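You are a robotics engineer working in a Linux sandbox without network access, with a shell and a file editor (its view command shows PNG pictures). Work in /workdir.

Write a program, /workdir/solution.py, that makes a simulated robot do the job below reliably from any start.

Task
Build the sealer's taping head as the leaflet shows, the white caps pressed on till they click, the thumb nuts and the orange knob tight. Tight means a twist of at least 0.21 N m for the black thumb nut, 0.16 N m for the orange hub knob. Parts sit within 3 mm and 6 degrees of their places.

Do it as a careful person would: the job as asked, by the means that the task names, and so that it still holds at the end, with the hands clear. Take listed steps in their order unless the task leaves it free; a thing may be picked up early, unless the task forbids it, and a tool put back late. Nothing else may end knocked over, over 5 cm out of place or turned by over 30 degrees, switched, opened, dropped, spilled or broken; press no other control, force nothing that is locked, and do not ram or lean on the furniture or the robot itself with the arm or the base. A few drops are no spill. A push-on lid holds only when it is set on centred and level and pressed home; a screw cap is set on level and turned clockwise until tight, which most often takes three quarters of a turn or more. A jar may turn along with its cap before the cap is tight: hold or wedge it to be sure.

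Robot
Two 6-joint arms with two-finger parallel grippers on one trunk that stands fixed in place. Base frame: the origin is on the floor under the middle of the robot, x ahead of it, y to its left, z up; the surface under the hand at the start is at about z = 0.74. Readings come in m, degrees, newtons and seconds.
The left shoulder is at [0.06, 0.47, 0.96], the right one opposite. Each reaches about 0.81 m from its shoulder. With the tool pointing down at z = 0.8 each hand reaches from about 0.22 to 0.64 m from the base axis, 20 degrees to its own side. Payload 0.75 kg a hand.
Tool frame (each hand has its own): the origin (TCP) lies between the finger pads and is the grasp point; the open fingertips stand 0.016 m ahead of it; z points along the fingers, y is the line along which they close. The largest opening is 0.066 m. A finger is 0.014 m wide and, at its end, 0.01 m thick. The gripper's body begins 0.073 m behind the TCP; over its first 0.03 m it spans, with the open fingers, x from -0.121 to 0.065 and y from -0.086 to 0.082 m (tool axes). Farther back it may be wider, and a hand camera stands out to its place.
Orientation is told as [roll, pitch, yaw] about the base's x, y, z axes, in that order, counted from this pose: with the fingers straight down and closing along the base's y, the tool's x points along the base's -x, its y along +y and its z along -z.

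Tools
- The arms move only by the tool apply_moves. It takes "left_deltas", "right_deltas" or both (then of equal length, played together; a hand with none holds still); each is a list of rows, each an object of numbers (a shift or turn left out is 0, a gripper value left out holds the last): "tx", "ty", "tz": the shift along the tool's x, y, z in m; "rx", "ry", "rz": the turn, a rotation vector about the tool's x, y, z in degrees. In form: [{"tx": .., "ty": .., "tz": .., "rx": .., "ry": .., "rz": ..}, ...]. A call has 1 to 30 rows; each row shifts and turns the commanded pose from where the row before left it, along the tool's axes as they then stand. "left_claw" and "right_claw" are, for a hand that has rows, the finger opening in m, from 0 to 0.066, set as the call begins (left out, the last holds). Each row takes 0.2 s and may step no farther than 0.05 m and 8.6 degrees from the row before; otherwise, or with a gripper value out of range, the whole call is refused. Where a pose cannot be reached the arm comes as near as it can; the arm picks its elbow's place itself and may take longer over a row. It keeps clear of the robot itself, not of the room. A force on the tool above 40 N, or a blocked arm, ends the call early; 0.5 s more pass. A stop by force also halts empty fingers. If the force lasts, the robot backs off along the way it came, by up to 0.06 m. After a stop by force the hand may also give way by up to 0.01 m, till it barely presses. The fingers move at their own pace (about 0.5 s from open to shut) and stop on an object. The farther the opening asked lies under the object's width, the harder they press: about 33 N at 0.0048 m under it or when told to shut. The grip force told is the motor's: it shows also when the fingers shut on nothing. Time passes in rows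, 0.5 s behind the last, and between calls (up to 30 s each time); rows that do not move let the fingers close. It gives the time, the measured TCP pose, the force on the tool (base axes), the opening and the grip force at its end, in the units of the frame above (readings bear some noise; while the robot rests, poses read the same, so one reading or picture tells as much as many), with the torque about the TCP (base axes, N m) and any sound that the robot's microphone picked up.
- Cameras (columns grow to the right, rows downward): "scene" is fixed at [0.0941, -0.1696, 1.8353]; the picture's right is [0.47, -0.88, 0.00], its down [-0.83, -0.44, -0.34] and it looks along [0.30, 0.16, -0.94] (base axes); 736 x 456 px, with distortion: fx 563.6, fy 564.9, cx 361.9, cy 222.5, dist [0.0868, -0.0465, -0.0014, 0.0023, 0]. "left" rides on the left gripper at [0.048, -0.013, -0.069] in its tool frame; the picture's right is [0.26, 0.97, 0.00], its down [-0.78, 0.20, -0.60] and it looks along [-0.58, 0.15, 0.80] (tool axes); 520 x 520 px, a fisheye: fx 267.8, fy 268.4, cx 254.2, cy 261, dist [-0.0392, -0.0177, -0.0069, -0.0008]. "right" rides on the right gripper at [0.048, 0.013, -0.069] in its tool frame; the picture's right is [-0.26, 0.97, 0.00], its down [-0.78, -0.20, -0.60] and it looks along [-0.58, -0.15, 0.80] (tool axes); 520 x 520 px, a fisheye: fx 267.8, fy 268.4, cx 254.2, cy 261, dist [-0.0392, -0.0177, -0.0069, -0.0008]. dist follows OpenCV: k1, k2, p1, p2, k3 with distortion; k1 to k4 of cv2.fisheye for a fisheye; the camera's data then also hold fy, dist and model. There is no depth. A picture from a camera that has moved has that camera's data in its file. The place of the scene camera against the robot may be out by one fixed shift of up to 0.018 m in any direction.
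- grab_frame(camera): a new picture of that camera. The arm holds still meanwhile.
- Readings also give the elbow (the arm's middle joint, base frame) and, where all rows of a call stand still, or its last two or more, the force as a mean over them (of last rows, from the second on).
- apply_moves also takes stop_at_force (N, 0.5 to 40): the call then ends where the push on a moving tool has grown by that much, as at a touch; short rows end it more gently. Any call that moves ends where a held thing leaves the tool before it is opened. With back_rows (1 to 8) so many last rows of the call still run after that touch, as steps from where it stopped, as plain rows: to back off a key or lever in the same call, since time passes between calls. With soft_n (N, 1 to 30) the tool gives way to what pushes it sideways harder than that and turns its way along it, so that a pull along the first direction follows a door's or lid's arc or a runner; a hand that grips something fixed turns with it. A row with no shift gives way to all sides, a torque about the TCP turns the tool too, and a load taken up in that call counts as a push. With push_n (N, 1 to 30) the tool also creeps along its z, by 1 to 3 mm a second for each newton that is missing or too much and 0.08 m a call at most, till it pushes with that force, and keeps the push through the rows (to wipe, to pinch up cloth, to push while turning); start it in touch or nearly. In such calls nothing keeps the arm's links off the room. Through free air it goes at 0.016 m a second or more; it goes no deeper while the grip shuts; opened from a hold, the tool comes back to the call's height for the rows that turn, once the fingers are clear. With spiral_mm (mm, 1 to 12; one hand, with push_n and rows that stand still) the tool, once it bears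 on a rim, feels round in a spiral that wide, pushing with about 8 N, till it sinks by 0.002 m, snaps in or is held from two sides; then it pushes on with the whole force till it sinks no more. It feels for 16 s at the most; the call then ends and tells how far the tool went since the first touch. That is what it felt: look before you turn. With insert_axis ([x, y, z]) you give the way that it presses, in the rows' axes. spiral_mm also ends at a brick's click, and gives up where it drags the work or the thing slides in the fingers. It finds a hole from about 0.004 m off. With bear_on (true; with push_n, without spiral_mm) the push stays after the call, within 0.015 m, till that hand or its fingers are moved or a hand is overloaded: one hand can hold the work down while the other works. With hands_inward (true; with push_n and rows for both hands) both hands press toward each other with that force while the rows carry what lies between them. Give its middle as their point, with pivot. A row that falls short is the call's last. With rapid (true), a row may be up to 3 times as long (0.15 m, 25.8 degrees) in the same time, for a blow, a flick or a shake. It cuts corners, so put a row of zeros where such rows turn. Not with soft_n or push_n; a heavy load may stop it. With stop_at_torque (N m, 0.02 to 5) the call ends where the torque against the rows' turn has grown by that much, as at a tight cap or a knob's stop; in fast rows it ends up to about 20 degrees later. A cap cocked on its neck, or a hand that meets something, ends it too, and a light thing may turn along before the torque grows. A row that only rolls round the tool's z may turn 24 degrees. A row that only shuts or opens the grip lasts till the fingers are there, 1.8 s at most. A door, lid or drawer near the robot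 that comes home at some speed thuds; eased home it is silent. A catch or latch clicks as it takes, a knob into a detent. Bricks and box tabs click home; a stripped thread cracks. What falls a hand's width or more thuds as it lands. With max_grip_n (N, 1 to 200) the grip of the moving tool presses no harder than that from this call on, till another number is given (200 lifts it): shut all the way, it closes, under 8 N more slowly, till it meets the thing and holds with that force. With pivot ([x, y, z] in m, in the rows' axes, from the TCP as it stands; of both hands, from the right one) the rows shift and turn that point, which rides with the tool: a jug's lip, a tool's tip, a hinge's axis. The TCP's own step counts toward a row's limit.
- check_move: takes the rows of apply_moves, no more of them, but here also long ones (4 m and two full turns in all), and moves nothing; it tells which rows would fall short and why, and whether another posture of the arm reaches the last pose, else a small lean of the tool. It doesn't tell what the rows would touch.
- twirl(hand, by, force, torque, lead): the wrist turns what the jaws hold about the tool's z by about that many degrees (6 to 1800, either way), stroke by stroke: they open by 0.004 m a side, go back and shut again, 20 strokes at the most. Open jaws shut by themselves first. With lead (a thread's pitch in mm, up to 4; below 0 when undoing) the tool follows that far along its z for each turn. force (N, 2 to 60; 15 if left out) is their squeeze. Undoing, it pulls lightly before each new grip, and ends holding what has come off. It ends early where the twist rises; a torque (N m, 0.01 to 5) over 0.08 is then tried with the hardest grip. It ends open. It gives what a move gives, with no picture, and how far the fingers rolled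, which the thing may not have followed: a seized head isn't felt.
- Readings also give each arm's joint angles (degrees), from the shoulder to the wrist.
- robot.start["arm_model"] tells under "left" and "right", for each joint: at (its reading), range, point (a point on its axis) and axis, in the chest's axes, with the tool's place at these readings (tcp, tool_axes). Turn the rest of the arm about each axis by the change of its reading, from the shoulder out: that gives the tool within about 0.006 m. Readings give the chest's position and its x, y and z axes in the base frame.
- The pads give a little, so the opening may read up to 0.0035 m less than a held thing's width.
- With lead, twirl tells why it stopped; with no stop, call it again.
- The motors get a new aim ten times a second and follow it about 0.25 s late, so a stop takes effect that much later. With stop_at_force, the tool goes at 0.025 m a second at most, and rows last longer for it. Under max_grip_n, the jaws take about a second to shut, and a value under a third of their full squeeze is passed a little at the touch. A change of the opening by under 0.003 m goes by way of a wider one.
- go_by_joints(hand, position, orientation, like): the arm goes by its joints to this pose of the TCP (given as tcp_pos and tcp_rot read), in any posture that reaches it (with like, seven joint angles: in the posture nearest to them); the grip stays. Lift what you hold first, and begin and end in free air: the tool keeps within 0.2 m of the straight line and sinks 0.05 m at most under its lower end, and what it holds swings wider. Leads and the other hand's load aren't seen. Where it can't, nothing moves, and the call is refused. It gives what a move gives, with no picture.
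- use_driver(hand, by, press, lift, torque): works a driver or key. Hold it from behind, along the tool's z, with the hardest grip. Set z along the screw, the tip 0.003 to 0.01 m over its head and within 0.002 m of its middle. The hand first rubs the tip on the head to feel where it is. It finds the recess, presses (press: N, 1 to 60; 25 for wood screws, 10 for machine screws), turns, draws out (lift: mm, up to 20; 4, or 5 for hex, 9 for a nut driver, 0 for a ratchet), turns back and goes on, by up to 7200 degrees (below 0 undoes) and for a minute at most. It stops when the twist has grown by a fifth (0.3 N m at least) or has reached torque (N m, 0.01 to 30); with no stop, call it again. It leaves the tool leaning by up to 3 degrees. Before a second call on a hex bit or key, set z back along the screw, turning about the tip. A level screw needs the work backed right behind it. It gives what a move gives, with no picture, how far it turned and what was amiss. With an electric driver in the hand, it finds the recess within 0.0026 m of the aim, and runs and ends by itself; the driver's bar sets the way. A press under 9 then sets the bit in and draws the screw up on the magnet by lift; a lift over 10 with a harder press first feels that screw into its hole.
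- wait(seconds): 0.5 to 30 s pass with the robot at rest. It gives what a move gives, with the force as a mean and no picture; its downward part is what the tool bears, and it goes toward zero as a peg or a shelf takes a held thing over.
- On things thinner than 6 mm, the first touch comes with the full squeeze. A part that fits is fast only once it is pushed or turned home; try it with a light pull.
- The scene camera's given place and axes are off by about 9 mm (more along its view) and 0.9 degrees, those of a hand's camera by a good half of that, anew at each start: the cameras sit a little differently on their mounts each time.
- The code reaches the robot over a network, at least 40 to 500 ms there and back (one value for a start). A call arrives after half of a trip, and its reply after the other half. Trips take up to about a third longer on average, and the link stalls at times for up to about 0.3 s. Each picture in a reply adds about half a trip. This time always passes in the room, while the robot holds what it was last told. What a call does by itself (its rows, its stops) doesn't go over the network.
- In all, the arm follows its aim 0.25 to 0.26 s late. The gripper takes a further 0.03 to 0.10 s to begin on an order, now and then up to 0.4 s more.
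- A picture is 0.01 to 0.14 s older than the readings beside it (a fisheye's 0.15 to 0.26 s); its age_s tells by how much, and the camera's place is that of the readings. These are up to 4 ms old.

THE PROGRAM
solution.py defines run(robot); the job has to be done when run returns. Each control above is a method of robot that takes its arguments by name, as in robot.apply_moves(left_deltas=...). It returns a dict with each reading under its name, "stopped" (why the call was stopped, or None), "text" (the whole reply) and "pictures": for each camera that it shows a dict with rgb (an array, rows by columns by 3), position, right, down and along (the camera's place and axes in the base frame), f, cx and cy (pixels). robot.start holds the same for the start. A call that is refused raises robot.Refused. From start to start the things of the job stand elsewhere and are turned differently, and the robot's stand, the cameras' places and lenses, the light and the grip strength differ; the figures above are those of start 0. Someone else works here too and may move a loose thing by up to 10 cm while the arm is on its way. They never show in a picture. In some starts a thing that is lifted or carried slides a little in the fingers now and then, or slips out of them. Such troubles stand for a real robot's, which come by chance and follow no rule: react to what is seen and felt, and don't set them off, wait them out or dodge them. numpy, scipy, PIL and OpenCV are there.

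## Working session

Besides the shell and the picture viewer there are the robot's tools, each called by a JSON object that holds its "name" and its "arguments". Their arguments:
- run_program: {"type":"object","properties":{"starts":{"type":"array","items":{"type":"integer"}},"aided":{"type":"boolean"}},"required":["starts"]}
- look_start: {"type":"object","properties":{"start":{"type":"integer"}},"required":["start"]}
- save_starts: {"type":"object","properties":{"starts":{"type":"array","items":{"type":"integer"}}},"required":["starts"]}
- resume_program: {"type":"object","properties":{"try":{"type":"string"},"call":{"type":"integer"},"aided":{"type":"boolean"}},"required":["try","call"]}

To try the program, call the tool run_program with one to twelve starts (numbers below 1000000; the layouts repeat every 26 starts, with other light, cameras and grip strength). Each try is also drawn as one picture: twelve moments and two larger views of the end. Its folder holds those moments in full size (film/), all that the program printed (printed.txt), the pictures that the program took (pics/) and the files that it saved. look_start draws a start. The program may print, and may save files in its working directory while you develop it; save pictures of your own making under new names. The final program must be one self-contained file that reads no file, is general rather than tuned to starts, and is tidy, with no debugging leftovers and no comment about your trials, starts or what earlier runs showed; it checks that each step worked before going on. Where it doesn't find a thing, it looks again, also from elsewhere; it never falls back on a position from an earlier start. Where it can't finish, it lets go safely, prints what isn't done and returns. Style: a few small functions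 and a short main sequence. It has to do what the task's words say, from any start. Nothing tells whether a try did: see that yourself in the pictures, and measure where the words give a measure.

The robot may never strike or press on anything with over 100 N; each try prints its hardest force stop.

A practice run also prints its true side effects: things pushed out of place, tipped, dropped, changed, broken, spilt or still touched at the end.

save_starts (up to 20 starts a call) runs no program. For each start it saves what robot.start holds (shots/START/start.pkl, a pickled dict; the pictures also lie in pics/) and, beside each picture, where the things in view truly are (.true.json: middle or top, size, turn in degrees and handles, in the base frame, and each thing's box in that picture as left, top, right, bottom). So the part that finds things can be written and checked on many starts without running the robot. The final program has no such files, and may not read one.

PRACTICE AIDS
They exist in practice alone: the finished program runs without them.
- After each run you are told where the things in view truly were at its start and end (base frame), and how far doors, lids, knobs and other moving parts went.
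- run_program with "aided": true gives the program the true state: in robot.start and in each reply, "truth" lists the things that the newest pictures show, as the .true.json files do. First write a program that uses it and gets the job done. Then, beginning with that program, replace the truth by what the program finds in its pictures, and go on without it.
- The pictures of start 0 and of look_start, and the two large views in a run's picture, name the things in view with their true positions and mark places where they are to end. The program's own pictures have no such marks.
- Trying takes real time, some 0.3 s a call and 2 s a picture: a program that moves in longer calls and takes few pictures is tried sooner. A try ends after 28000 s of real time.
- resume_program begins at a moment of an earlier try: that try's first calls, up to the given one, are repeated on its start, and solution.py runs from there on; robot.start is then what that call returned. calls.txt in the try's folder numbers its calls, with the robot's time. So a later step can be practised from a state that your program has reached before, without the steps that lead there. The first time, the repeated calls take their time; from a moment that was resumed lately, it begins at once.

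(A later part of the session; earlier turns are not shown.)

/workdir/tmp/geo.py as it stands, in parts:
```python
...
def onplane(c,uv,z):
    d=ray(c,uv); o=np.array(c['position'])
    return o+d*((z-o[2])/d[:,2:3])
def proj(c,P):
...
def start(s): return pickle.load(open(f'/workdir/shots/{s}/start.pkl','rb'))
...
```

View /workdir/tmp/m0.png

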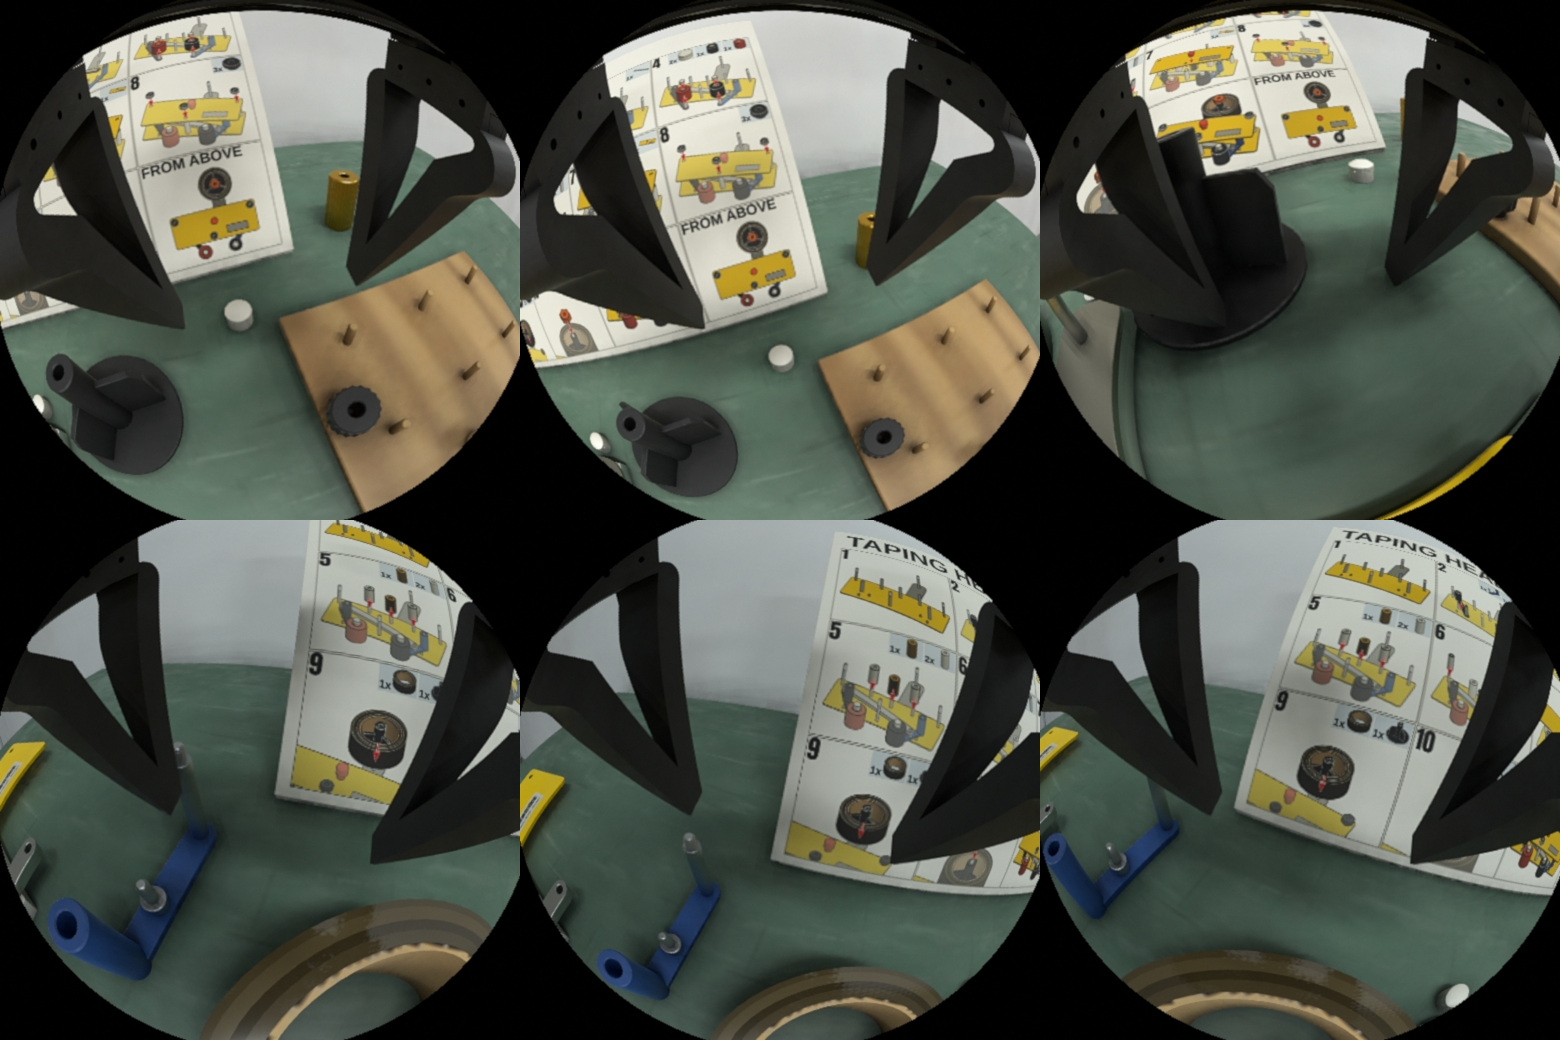

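```bash
cd /workdir; cat > tmp/kin.py <<'E'
import numpy as np
from scipy.spatial.transform import Rotation as Rot
R0=np.diag([-1.,1,-1])
def rmat(rpy): return Rot.from_euler('xyz',rpy,degrees=True).as_matrix()@R0
class Model:
    def __init__(s,m,chest=(0,0,0.96)):
        s.at=np.array(m['at']);s.pt=np.array(m['point'])+chest;s.ax=np.array(m['axis']);s.tcp=np.array(m['tcp'])+chest;s.R=np.array(m['tool_axes']).T;s.range=np.array(m['range'])
    def fk(s,q):
        R=np.eye(3);t=np.zeros(3)
        for i in (0,1,3,4,5,6):
            Ri=Rot.from_rotvec(s.ax[i]/np.linalg.norm(s.ax[i])*np.radians(q[i]-s.at[i])).as_matrix()
            t=t+R@(s.pt[i]-Ri@s.pt[i]);R=R@Ri
        return R@s.tcp+t,R@s.R
E
cd tmp; python3 -c "
from geo import *
from kin import *
np.set_printoptions(precision=4,suppress=True)
for s in (0,1,2,5):
  d=start(s)
  for h in ('left','right'):
    m=Model(d['arm_model'][h])
    print(s,h,np.linalg.norm(m.pt[3]-m.pt[1]),np.linalg.norm(m.pt[5]-m.pt[3]),np.linalg.norm(m.tcp-m.pt[5]),m.pt[1])
    for q in ([0]*7,[0,0,0,90,0,0,0],[0,0,0,90,0,90,0],[10,0,0,90,0,90,0],[0,0,0,90,0,90,10],[0,0,0,90,10,90,0]):
        p,R=m.fk(q)
        if s==0: print('  ',q,p,R.T.ravel().round(2))
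c=start(2)['pictures']['scene']
print(onplane(c,[(150,290),(287,216)],0.74))
c=start(18)['pictures']['scene']
print(onplane(c,[(281,111),(478,137)],0.74))
c=start(4)['pictures']['scene']
print(onplane(c,[(429,130),(556,238)],0.74))
c=start(8)['pictures']['scene']
print(onplane(c,[(180,300),(277,203)],0.74))
c=start(15)['pictures']['scene']
print(onplane(c,[(220,111),(400,96)],0.74))
for s in (0,1,2): print({k:v for k,v in start(s)['pictures']['left'].items() if k!='rgb'})
"

```

```text
0 left 0.3058913696069243 0.29998754974165176 0.199814664126535 [0.06 0.47 0.96]
   [0, 0, 0, 0, 0, 0, 0] [0.1196 0.47   1.7598] [ 1. -0.  0.  0.  1. -0. -0.  0.  1.]
   [0, 0, 0, 90, 0, 0, 0] [0.6194 0.47   1.26  ] [ 0. -0. -1. -0.  1. -0.  1.  0.  0.]
   [0, 0, 0, 90, 0, 90, 0] [0.4196 0.47   1.0602] [-1. -0. -0. -0.  1.  0.  0. -0. -1.]
   [10, 0, 0, 90, 0, 90, 0] [0.4141 0.4076 1.0602] [-0.99  0.17 -0.    0.17  0.98  0.    0.   -0.   -1.  ]
   [0, 0, 0, 90, 0, 90, 10] [0.4196 0.47   1.0602] [-0.98 -0.17 -0.   -0.17  0.98  0.    0.    0.   -1.  ]
   [0, 0, 0, 90, 10, 90, 0] [0.4196 0.4353 1.0632] [-1.   -0.   -0.   -0.    0.98 -0.17  0.   -0.17 -0.98]
0 right 0.30589913370259814 0.2999530963334101 0.19971827657978625 [ 0.06 -0.47  0.96]
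   [0, 0, 0, 0, 0, 0, 0] [ 0.1195 -0.47    1.7597] [ 1.  0.  0. -0.  1.  0. -0. -0.  1.]
   [0, 0, 0, 90, 0, 0, 0] [ 0.6192 -0.4699  1.2601] [ 0.  0. -1. -0.  1.  0.  1.  0.  0.]
   [0, 0, 0, 90, 0, 90, 0] [ 0.4196 -0.4699  1.0603] [-1.  0. -0.  0.  1.  0.  0.  0. -1.]
   [10, 0, 0, 90, 0, 90, 0] [ 0.4141 -0.4075  1.0603] [-0.98 -0.17 -0.   -0.17  0.98  0.    0.    0.   -1.  ]
   [0, 0, 0, 90, 0, 90, 10] [ 0.4196 -0.47    1.0603] [-0.98  0.17 -0.    0.17  0.98  0.    0.   -0.   -1.  ]
   [0, 0, 0, 90, 10, 90, 0] [ 0.4196 -0.4352  1.0633] [-1.    0.   -0.    0.    0.98  0.17  0.    0.17 -0.98]
1 left 0.3058911080760603 0.29997334881619064 0.19971865210840972 [0.06 0.47 0.96]
1 right 0.30585548875244994 0.30003948073545256 0.19971725013127933 [ 0.06 -0.47  0.96]
2 left 0.30590648897988415 0.2999976333239981 0.19981353807988084 [0.06 0.47 0.96]
2 right 0.3058119847226396 0.2999984666627482 0.19981701629240708 [ 0.06 -0.47  0.96]
5 left 0.30584947278032043 0.3000385808525297 0.19971852693228037 [0.06 0.47 0.96]
5 right 0.30583886280196637 0.30001768281219693 0.19971747544969617 [ 0.06 -0.47  0.96]
[[ 0.6755  0.3543  0.74  ]
 [ 0.6399 -0.0658  0.74  ]]
[[ 0.653   0.1473  0.74  ]
 [ 0.7223 -0.2572  0.74  ]]
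[[ 0.7101  0.1525  0.74  ]
 [ 0.7844 -0.2578  0.74  ]]
[[ 0.6843  0.2655  0.74  ]
 [ 0.6937 -0.1557  0.74  ]]
[[ 0.7975  0.0362  0.74  ]
 [ 0.7292 -0.3805  0.74  ]]
{'position': array([0.3126, 0.2012, 1.1338]), 'right': array([-0.255 ,  0.9669,  0.0099]), 'down': array([0.7815, 0.2   , 0.591 ]), 'along': array([ 0.5694,  0.1585, -0.8067]), 'f': 267.8, 'cx': 254.2, 'cy': 261.0, 'fy': 268.4, 'dist': array([-0.0392, -0.0177, -0.0069, -0.0008]), 'model': 'fisheye', 'age_s': 0.198}
{'position': array([0.2346, 0.0501, 1.1321]), 'right': array([-0.2548,  0.9669,  0.0143]), 'down': array([0.7801, 0.1968, 0.5939]), 'along': array([ 0.5713,  0.1625, -0.8045]), 'f': 267.8, 'cx': 254.2, 'cy': 261.0, 'fy': 268.4, 'dist': array([-0.0392, -0.0177, -0.0069, -0.0008]), 'model': 'fisheye', 'age_s': 0.213}
{'position': array([0.3371, 0.2361, 1.1107]), 'right': array([-0.2551,  0.9669,  0.0066]), 'down': array([0.7813, 0.2022, 0.5905]), 'along': array([ 0.5696,  0.1558, -0.807 ]), 'f': 267.8, 'cx': 254.2, 'cy': 261.0, 'fy': 268.4, 'dist': array([-0.0392, -0.0177, -0.0069, -0.0008]), 'model': 'fisheye', 'age_s': 0.241}
```

```bash
cd /workdir; cat > lib0.py <<'E'
import numpy as np, cv2, pickle, json
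from scipy.spatial.transform import Rotation as Rot
np.set_printoptions(precision=4,suppress=True,linewidth=160)
R0=np.diag([-1.,1,-1])
SIDE={'left':1,'right':-1}
def rmat(rpy): return Rot.from_euler('xyz',rpy,degrees=True).as_matrix()@R0
def rz(a): return Rot.from_euler('z',a,degrees=True).as_matrix()
def ry(a): return Rot.from_euler('y',a,degrees=True).as_matrix()
def ik(h,p,R):
    s=SIDE[h]; w=np.asarray(p)-R[:,2]*0.1998-np.array([0.06,0.47*s,0.96])
    d=np.linalg.norm(w); L1,L2=0.3059,0.3
    if d>0.598 or d<0.1: return None
    a=np.degrees(np.arctan2(w[1],w[0])); r=np.hypot(w[0],w[1])
    el=np.arccos((d*d-L1*L1-L2*L2)/(2*L1*L2))
    up=np.arctan2(r,w[2])-np.arctan2(L2*np.sin(el),L1+L2*np.cos(el))
    off=np.arctan2(0.06,0.3)
    q2=np.degrees(up-off); q3=np.degrees(el+off)
    M=(rz(a)@ry(q2+q3)).T@R
    b,c,e=Rot.from_matrix(M).as_euler('ZYZ',degrees=True)
    if abs(b)>120: b,c,e=(b+360)%360-180,-c,(e+360)%360-180
    q=np.array([-s*a,q2,0,q3,-b,c,-s*e])
    if q2>68 or c>124 or c<-103 or abs(e)>173: return None
    return q
CAM={'left':np.array([0.048,-0.013,-0.069]),'right':np.array([0.048,0.013,-0.069])}
class Bot:
    def __init__(s,robot):
        s.r=robot; s.st=dict(robot.start); s.cmd={h:s.pose(h) for h in SIDE}; s.log=[]
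    def pose(s,h): return np.array(s.st[h+'_tcp_pos']),rmat(s.st[h+'_tcp_rot'])
    def call(s,name,**kw):
        r=getattr(s.r,name)(**kw); s.st.update({k:v for k,v in r.items() if k!='pictures'}); return r
    def rows(s,h,p,R,step=0.04,ang=8):
        p0,Ra=s.cmd[h]; p=np.array(p,float)
        rv=Rot.from_matrix(Ra.T@R).as_rotvec()
        n=int(max(1,np.ceil(np.linalg.norm(p-p0)/step),np.ceil(np.degrees(np.linalg.norm(rv))/ang)))
        rows=[]
        for i in range(n):
            Ri=Ra@Rot.from_rotvec(rv*i/n).as_matrix()
            t=Ri.T@(p-p0)/n; r=np.degrees(rv)/n
            rows.append(dict(zip(('tx','ty','tz','rx','ry','rz'),map(float,[*t,*r]))))
        return rows
    def move(s,h,p,R,step=0.04,ang=8,quiet=False,**kw):
        p=np.array(p,float)
        r=s.call('apply_moves',**{h+'_deltas':s.rows(h,p,R,step,ang)},**kw)
        s.cmd[h]=(p,R)
        if 'now the measured' in r['text']: s.cmd[h]=s.pose(h)
        if not quiet: print(h,'to',p,'err mm',np.round((np.array(r[h+'_tcp_pos'])-p)*1000,1),'deg',np.round(np.degrees(Rot.from_matrix(rmat(r[h+'_tcp_rot'])@R.T).as_rotvec()),2),'F',r[h+'_force'],r['stopped'],r['time'])
        return r
    def grab(s,h,tag=''):
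        r=s.r.grab_frame(camera=h)
        s.log.append(dict(cam=h,pic=r['pictures'][h],st={k:v for k,v in s.st.items() if k not in('text','truth','arm_model','pictures')},truth=r.get('truth'),tag=tag))
        return r['pictures'][h]
    def save(s): pickle.dump(s.log,open('log.pkl','wb'))
E
cat > ex1.py <<'E'
def run(robot):
    b=Bot(robot)
    if abs(robot.start['left_tcp_pos'][0]-0.3846)<0.002: A,B,h,cols=np.array([0.6755,0.3543,0.74]),np.array([0.6399,-0.0658,0.74]),'left',(0,1,2)
    else: A,B,h,cols=np.array([0.7975,0.0362,0.74]),np.array([0.7292,-0.3805,0.74]),'right',(3,2,1)
    o='left' if h=='right' else 'right'
    b.move(o,(0.3,0.45*SIDE[o],1.05),R0)
    e=(B-A)/np.linalg.norm(B-A); f=np.cross([0,0,1],e); up=f*0.58+np.array([0,0,0.81]); n=-f*0.81+np.array([0,0,0.58])
    pts=np.array([[0,0.045,0.016],[0,-0.045,0.016],[-0.121,0.03,-0.073],[-0.121,-0.03,-0.073],[0,0.086,-0.073],[0,-0.086,-0.073],[0.07,0,-0.06]])
    rng=np.random.default_rng(0)
    for c in cols:
        for u in (0.05,0.135,0.22)[::1 if c%2 else -1]:
            T=A+e*(0.06+0.1*c)+up*u; best=None
            for _ in range(4000):
                yaw=-SIDE[h]*rng.uniform(0,35); R=rmat([0,-rng.uniform(20,70),yaw]); d=rng.uniform(0.08,0.25)
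                v=R@np.array([-0.3+rng.uniform(-.1,.35),0.15*SIDE[h],0.94]); v/=np.linalg.norm(v)
                p=T-v*d-R@CAM[h]; W=p+pts@R.T
                if ((W-A)@n).min()<0.035 or W[:,2].min()<0.83: continue
                sc=d/max(-v@n,0.1)**0.5
                if (best is None or sc<best[0]) and ik(h,p,R) is not None: best=(sc,p,R)
            print(c,u,best[0])
            b.move(h,best[1],best[2]); b.call('wait',seconds=0.5); b.grab(h,str((c,u)))
    print(ik(h,*b.pose(h)),b.st[h+'_joint angles'])
    b.save()
E
cat lib0.py ex1.py > solution.py
```

```text
(no output)
```

{"name": "run_program", "arguments": {"starts": [2,15]}}

```text
start 2: the program ran to its end; ended at 32 s after 28 calls; force stops 0; side effects: none; picture: runs/005_start2/film.png
truly, at the start (base frame, m): black swing arm middle [0.326, 0.337, 0.773], turned 19.0 degrees; red rubber roller middle [0.533, 0.158, 0.765], turned 82.0 degrees; blue swing arm middle [0.285, 0.137, 0.773], turned -44.0 degrees; black rubber roller middle [0.304, -0.415, 0.765], turned 113.0 degrees; link bar middle [0.48, 0.418, 0.76], turned -10.0 degrees; white guide roller middle [0.628, -0.187, 0.767], turned 98.0 degrees; knurled brass roller middle [0.282, -0.003, 0.767], turned -144.0 degrees; white guide roller middle [0.39, -0.264, 0.777], turned -33.0 degrees; spacer tube middle [0.293, -0.148, 0.78], turned -166.0 degrees; spacer tube middle [0.633, -0.313, 0.77], turned -149.0 degrees; spacer tube middle [0.335, -0.308, 0.78], turned 168.0 degrees; yellow cover plate middle [0.488, 0.556, 0.773], turned 17.0 degrees; tape hub middle [0.481, -0.038, 0.773], turned 41.0 degrees; small tape roll middle [0.535, 0.292, 0.764], turned -33.0 degrees; axle cap middle [0.287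, 0.054, 0.747], turned 156.0 degrees; axle cap middle [0.403, -0.215, 0.757], turned 153.0 degrees
truly, at the end (base frame, m): black swing arm middle [0.326, 0.337, 0.773], turned 19.0 degrees; red rubber roller middle [0.533, 0.158, 0.765], turned 82.0 degrees; blue swing arm middle [0.285, 0.137, 0.773], turned -44.0 degrees; black rubber roller middle [0.304, -0.415, 0.765], turned 113.0 degrees; link bar middle [0.48, 0.418, 0.76], turned -10.0 degrees; white guide roller middle [0.628, -0.187, 0.767], turned 98.0 degrees; knurled brass roller middle [0.282, -0.003, 0.767], turned -144.0 degrees; white guide roller middle [0.39, -0.264, 0.777], turned -33.0 degrees; spacer tube middle [0.293, -0.148, 0.78], turned -166.0 degrees; spacer tube middle [0.633, -0.313, 0.77], turned -149.0 degrees; spacer tube middle [0.335, -0.308, 0.78], turned 168.0 degrees; yellow cover plate middle [0.488, 0.556, 0.773], turned 17.0 degrees; tape hub middle [0.481, -0.038, 0.773], turned 41.0 degrees; small tape roll middle [0.535, 0.292, 0.764], turned -33.0 degrees; axle cap middle [0.287, 0.054, 0.747], turned 156.0 degrees; axle cap middle [0.403, -0.215, 0.757], turned 153.0 degrees
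right to [ 0.3  -0.45  1.05] err mm [ 1.3  2.8 -2.2] deg [0.7 0.2 0.2] F [7.6, 0.8, 2.3] None 2.4
0 0.22 0.11605343331053673
left to [0.7748 0.2808 0.9744] err mm [-0.2  1.1 -1.8] deg [-0.25  0.85  0.19] F [-11.9, 5.1, 2.9] None 5.9
0 0.135 0.11785506916883827
left to [0.7284 0.2842 0.9106] err mm [  0.4   1.1 -23. ] deg [-0.24  1.92  0.46] F [10.6, -4.0, -7.2] None 8.8
0 0.05 0.1250045907874119
left to [0.686  0.2864 0.8552] err mm [ -0.2   0.9 -18.9] deg [-0.03  1.47  0.04] F [10.8, -2.8, -7.8] None 11.6
1 0.05 0.1326943843162062
left to [0.6685 0.1924 0.8602] err mm [-0.7  2.5 -7.6] deg [0.28 0.76 0.25] F [-2.9, 1.5, 3.7] None 14.8
1 0.135 0.11792242006636089
left to [0.7148 0.1849 0.9091] err mm [-0.1  2.9  0.5] deg [-0.12  0.28 -0.46] F [-10.5, 7.1, 2.9] None 17.9
1 0.22 0.12316608775372888
left to [0.7643 0.1853 0.9877] err mm [-0.8 -2.2  1.6] deg [ 0.42 -0.1   0.27] F [-17.5, 8.4, -1.9] None 21.2
2 0.22 0.13226885608933933
left to [0.7411 0.0936 0.9684] err mm [-0.1  0.2 -0.8] deg [0.1  0.52 0.22] F [-13.9, 11.2, 2.0] None 24.3
2 0.135 0.11991344167030302
left to [0.7078 0.0858 0.9075] err mm [-0.8 -0.   2.1] deg [-0.2   0.3  -0.35] F [-13.3, 12.4, 2.5] None 27.6
2 0.05 0.13099420759069466
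left to [0.6623 0.0858 0.8543] err mm [ -2.5   2.2 -24.1] deg [ 1.03  1.22 -0.02] F [16.0, -14.0, -6.5] None 30.4
[ 40.9501  63.179    0.      44.8775 -54.4547  40.1204  72.7453] [40.9, 63.3, 0.0, 44.7, -54.3, 40.1, 72.5]

start 15: the program ran to its end; ended at 38 s after 28 calls; force stops 0; side effects: none; picture: runs/005_start15/film.png
truly, at the start (base frame, m): black swing arm middle [0.379, -0.104, 0.773], turned -101.0 degrees; red rubber roller middle [0.638, -0.693, 0.765], turned 102.0 degrees; blue swing arm middle [0.46, 0.032, 0.773], turned -5.0 degrees; black rubber roller middle [0.631, -0.52, 0.775], turned 113.0 degrees; link bar middle [0.651, 0.115, 0.76], turned 1.0 degrees; white guide roller middle [0.442, -0.713, 0.767], turned 33.0 degrees; knurled brass roller middle [0.804, -0.466, 0.767], turned -63.0 degrees; white guide roller middle [0.513, -0.676, 0.767], turned -97.0 degrees; spacer tube middle [0.405, -0.342, 0.77], turned 173.0 degrees; spacer tube middle [0.597, -0.152, 0.77], turned 77.0 degrees; spacer tube middle [0.662, -0.436, 0.78], turned -11.0 degrees; yellow cover plate middle [0.65, 0.21, 0.773], turned 1.0 degrees; tape hub middle [0.608, -0.32, 0.773], turned 39.0 degrees; small tape roll middle [0.628, -0.06, 0.764], turned -97.0 degrees; axle cap middle [0.376, -0.294, 0.747], turned 109.0 degrees; axle cap middle [0.35, -0.528, 0.747], turned -16.0 degrees
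truly, at the end (base frame, m): black swing arm middle [0.379, -0.104, 0.773], turned -101.0 degrees; red rubber roller middle [0.638, -0.693, 0.765], turned 102.0 degrees; blue swing arm middle [0.46, 0.032, 0.773], turned -5.0 degrees; black rubber roller middle [0.631, -0.52, 0.775], turned 113.0 degrees; link bar middle [0.651, 0.115, 0.76], turned 1.0 degrees; white guide roller middle [0.442, -0.713, 0.767], turned 33.0 degrees; knurled brass roller middle [0.804, -0.466, 0.767], turned -63.0 degrees; white guide roller middle [0.513, -0.676, 0.767], turned -97.0 degrees; spacer tube middle [0.405, -0.342, 0.77], turned 173.0 degrees; spacer tube middle [0.597, -0.152, 0.77], turned 77.0 degrees; spacer tube middle [0.662, -0.436, 0.78], turned -11.0 degrees; yellow cover plate middle [0.65, 0.21, 0.773], turned 1.0 degrees; tape hub middle [0.608, -0.32, 0.773], turned 39.0 degrees; small tape roll middle [0.628, -0.06, 0.764], turned -97.0 degrees; axle cap middle [0.376, -0.294, 0.747], turned 109.0 degrees; axle cap middle [0.35, -0.528, 0.747], turned -16.0 degrees
left to [0.3  0.45 1.05] err mm [ 3.6  3.4 -3. ] deg [-1.1  0.2 -0.1] F [8.0, -1.6, 2.4] None 3.3
3 0.05 0.12828010661618658
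right to [ 0.7487 -0.3167  0.8557] err mm [-3.9  1.8 -1.2] deg [ 0.33  0.83 -0.28] F [-11.7, -5.0, 4.2] None 7.2
3 0.135 0.12392337961430398
right to [ 0.7873 -0.3289  0.914 ] err mm [-1.1  1.9 -0.5] deg [ 0.31  0.38 -0.17] F [-7.1, -3.3, 6.5] None 10.8
3 0.22 0.13841399122600753
right to [ 0.8211 -0.3411  0.9691] err mm [-0.8  2.7 -3.5] deg [ 0.22  0.39 -0.05] F [-21.9, -3.3, -0.2] None 14.6
2 0.22 0.17371116391771063
right to [ 0.8046 -0.2493  0.9707] err mm [ 1.3 -1.6 -3.1] deg [-0.08  0.55 -0.07] F [10.1, 2.7, 2.7] None 18.3
2 0.135 0.12866174981455175
right to [ 0.7994 -0.2354  0.916 ] err mm [ 1.2 -1.8  2.5] deg [ 0.19  0.25 -0.24] F [-11.1, -6.0, 1.8] None 22.1
2 0.05 0.13275604450451473
right to [ 0.7589 -0.2195  0.8479] err mm [-0.6 -3.   1.2] deg [-0.02  0.26  0.04] F [-19.3, -9.7, 2.9] None 25.8
1 0.05 0.1653430473693822
right to [ 0.7417 -0.1274  0.8661] err mm [-1.  -1.1 -1.9] deg [-0.22  0.91 -0.43] F [-14.6, -11.1, 5.2] None 29.4
1 0.135 0.18064534691146739
right to [ 0.7723 -0.1553  0.9094] err mm [ -3.5   1.4 -37. ] deg [-1.69  2.67  0.17] F [21.9, 7.9, -5.9] None 33.0
1 0.22 0.23546641132923268
right to [ 0.7673 -0.1599  0.9634] err mm [ -1.1   0.4 -40.5] deg [-0.97  2.86 -0.11] F [0.9, 0.7, -5.8] None 36.5
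[26.0069 62.4061  0.     35.5189 29.7875 18.4966 32.0014] [26.0, 62.5, 0.0, 35.4, -29.8, 18.6, 32.0]
```

```bash
cd /workdir; sed -i 's/q2,0,q3,-b,c,-s\*e/q2,0,q3,-s*b,c,-s*e/' lib0.py; cd tmp; cat > lf.py <<'E'
from geo import *
P={}
for run,A,B in (('005_start2',[0.6755,0.3543,0.74],[0.6399,-0.0658,0.74]),('005_start15',[0.7975,0.0362,0.74],[0.7292,-0.3805,0.74])):
    A=np.array(A);B=np.array(B);e=(B-A)/np.linalg.norm(B-A); f=np.cross([0,0,1],e); up=f*0.58+np.array([0,0,0.81])
    for l in pickle.load(open(f'../runs/{run}/log.pkl','rb')):
        c,u=eval(l['tag'])
        if (run=='005_start2')!=(c<2): continue
        T=A+e*(0.06+0.1*c)+up*(u-0.005)
        a,b=np.meshgrid(np.linspace(-0.07,0.07,630),np.linspace(0.058,-0.058,522))
        uv=proj(l['pic'],T+a[...,None]*e+b[...,None]*up).astype(np.float32)
        P[c,u]=cv2.remap(l['pic']['rgb'][...,::-1].copy(),uv[...,0],uv[...,1],cv2.INTER_CUBIC)
for k in (0,1):
    cv2.imwrite(f'm{k}.png',np.vstack([np.hstack([P[c,u] for c in (2*k,2*k+1)]) for u in (0.22,0.135,0.05)]))
E
python3 lf.py
```

```text
(no output)
```

View /workdir/tmp/m0.png

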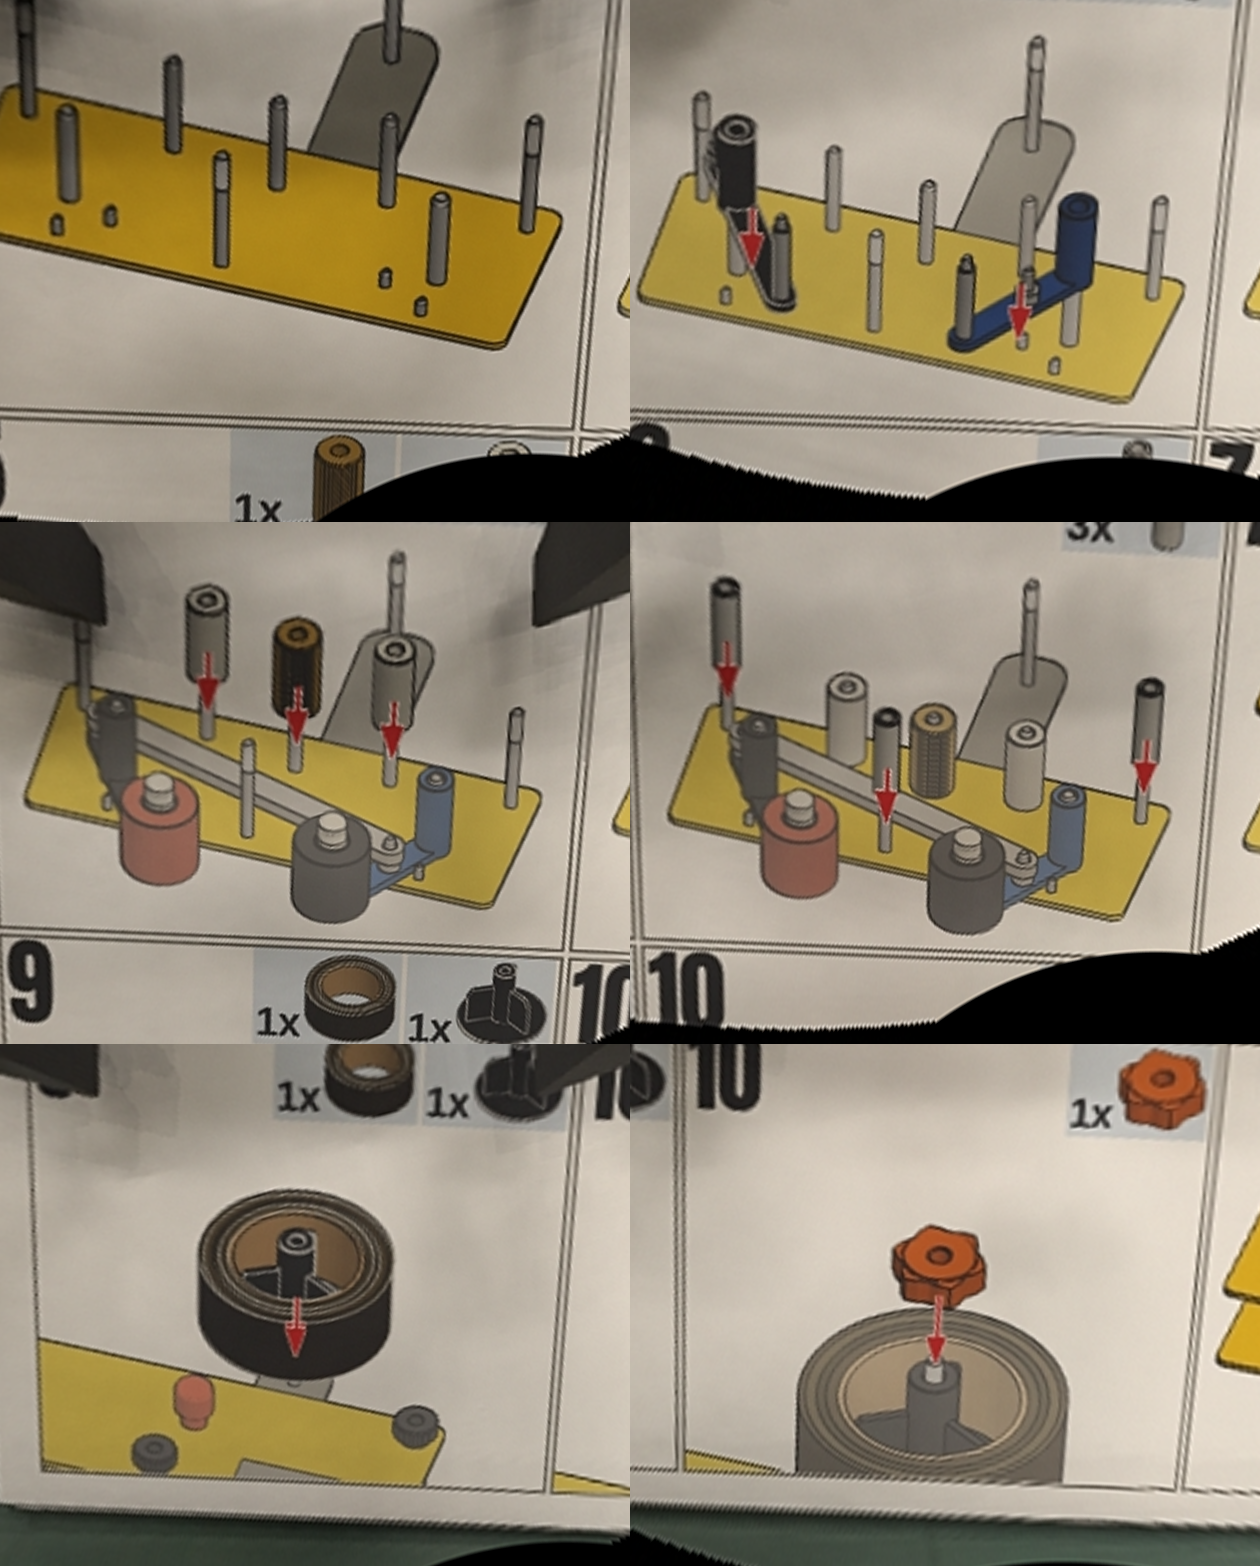

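View /workdir/tmp/m1.png

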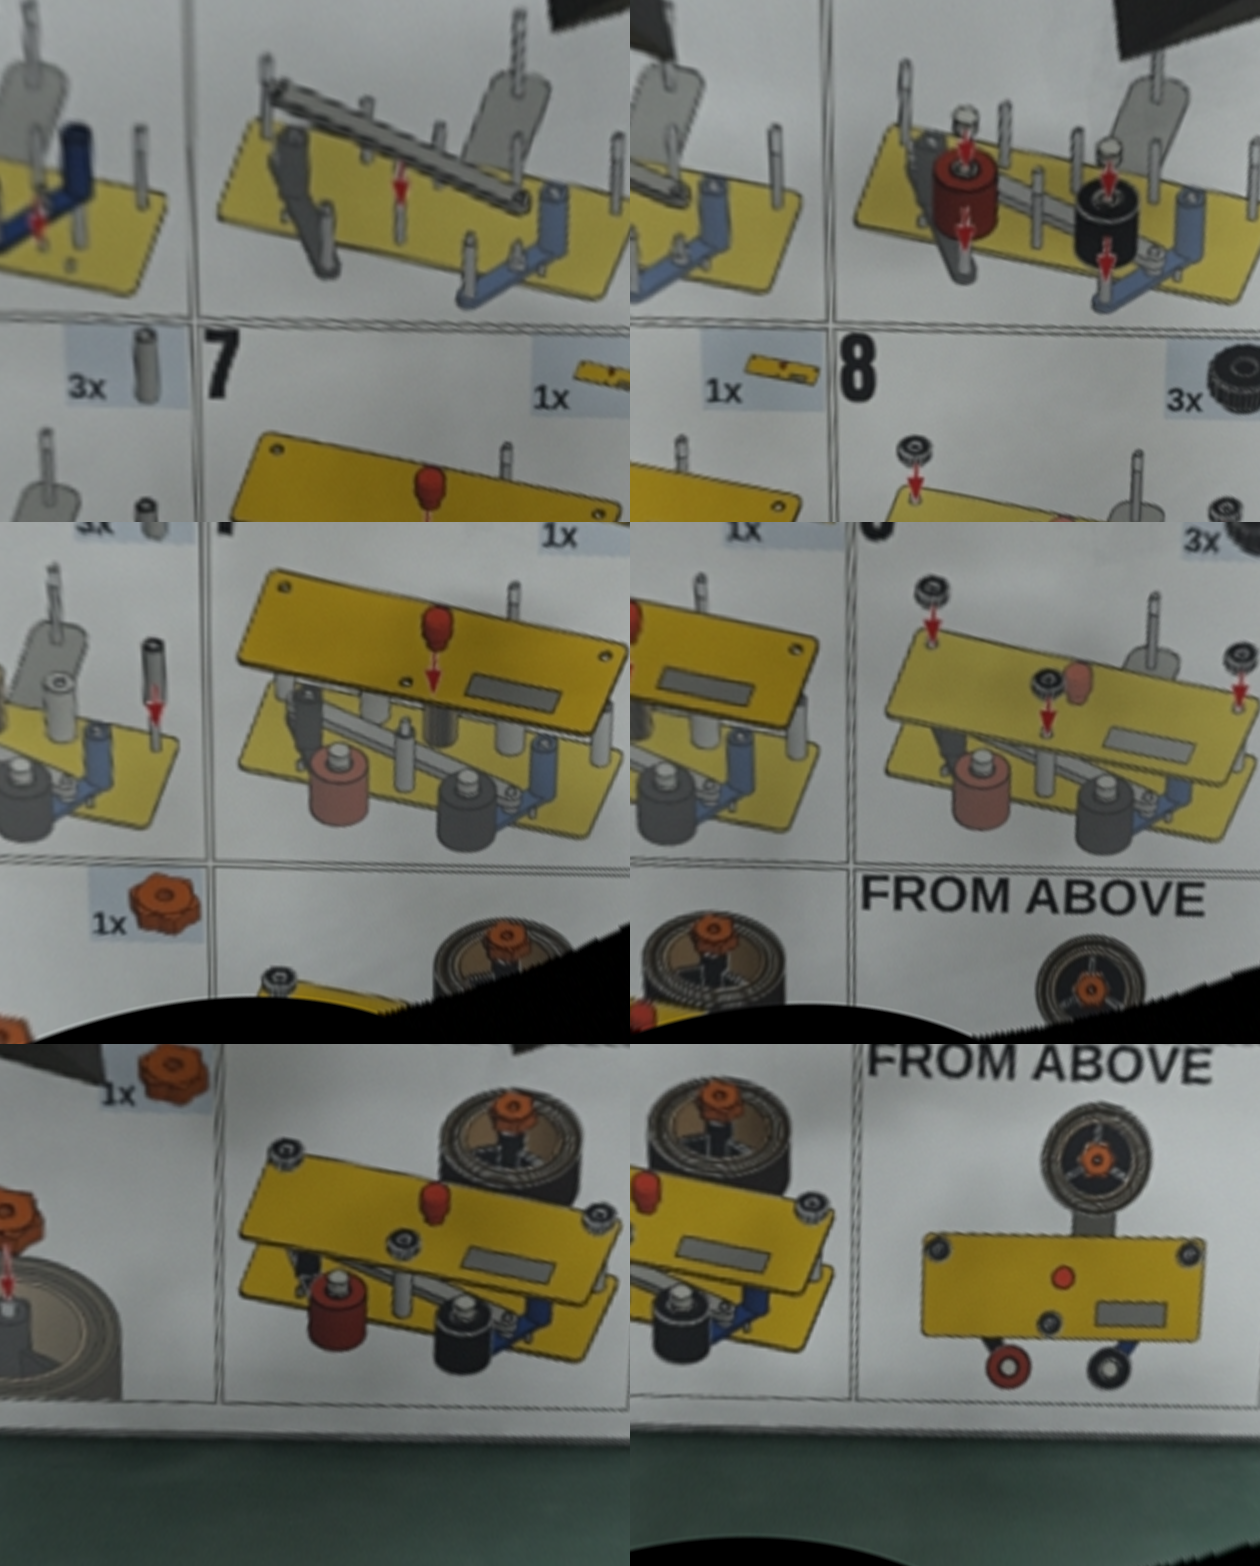

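```bash
cd /workdir
cat > ex2.py <<'E'
import time
def run(robot):
    t0=time.time()
    b=Bot(robot)
    for h in SIDE: b.move(h,(0.3,0.42*SIDE[h],1.03),R0,quiet=True)
    b.grab('scene')
    for h in SIDE:
        s=SIDE[h]
        for (x,y,z,pit,yaw) in ((0.33,0.58,1.0,0,0),(0.33,0.33,1.0,0,0),(0.33,0.08,1.0,0,-20),(0.5,0.1,0.98,10,-20),(0.56,0.33,1.0,0,0),(0.56,0.58,1.0,0,0)):
            R=rz(yaw*s)@rmat([0,-pit,0]); p=(x,y*s,z)
            assert ik(h,p,R) is not None,p
            b.move(h,p,R,quiet=True); b.grab(h,'survey')
        b.move(h,(0.3,0.42*s,1.03),R0,quiet=True)
    b.save(); print(round(t0)%10000,round(time.time()-t0))
E
cat lib0.py ex2.py > solution.py
```

```text
(no output)
```

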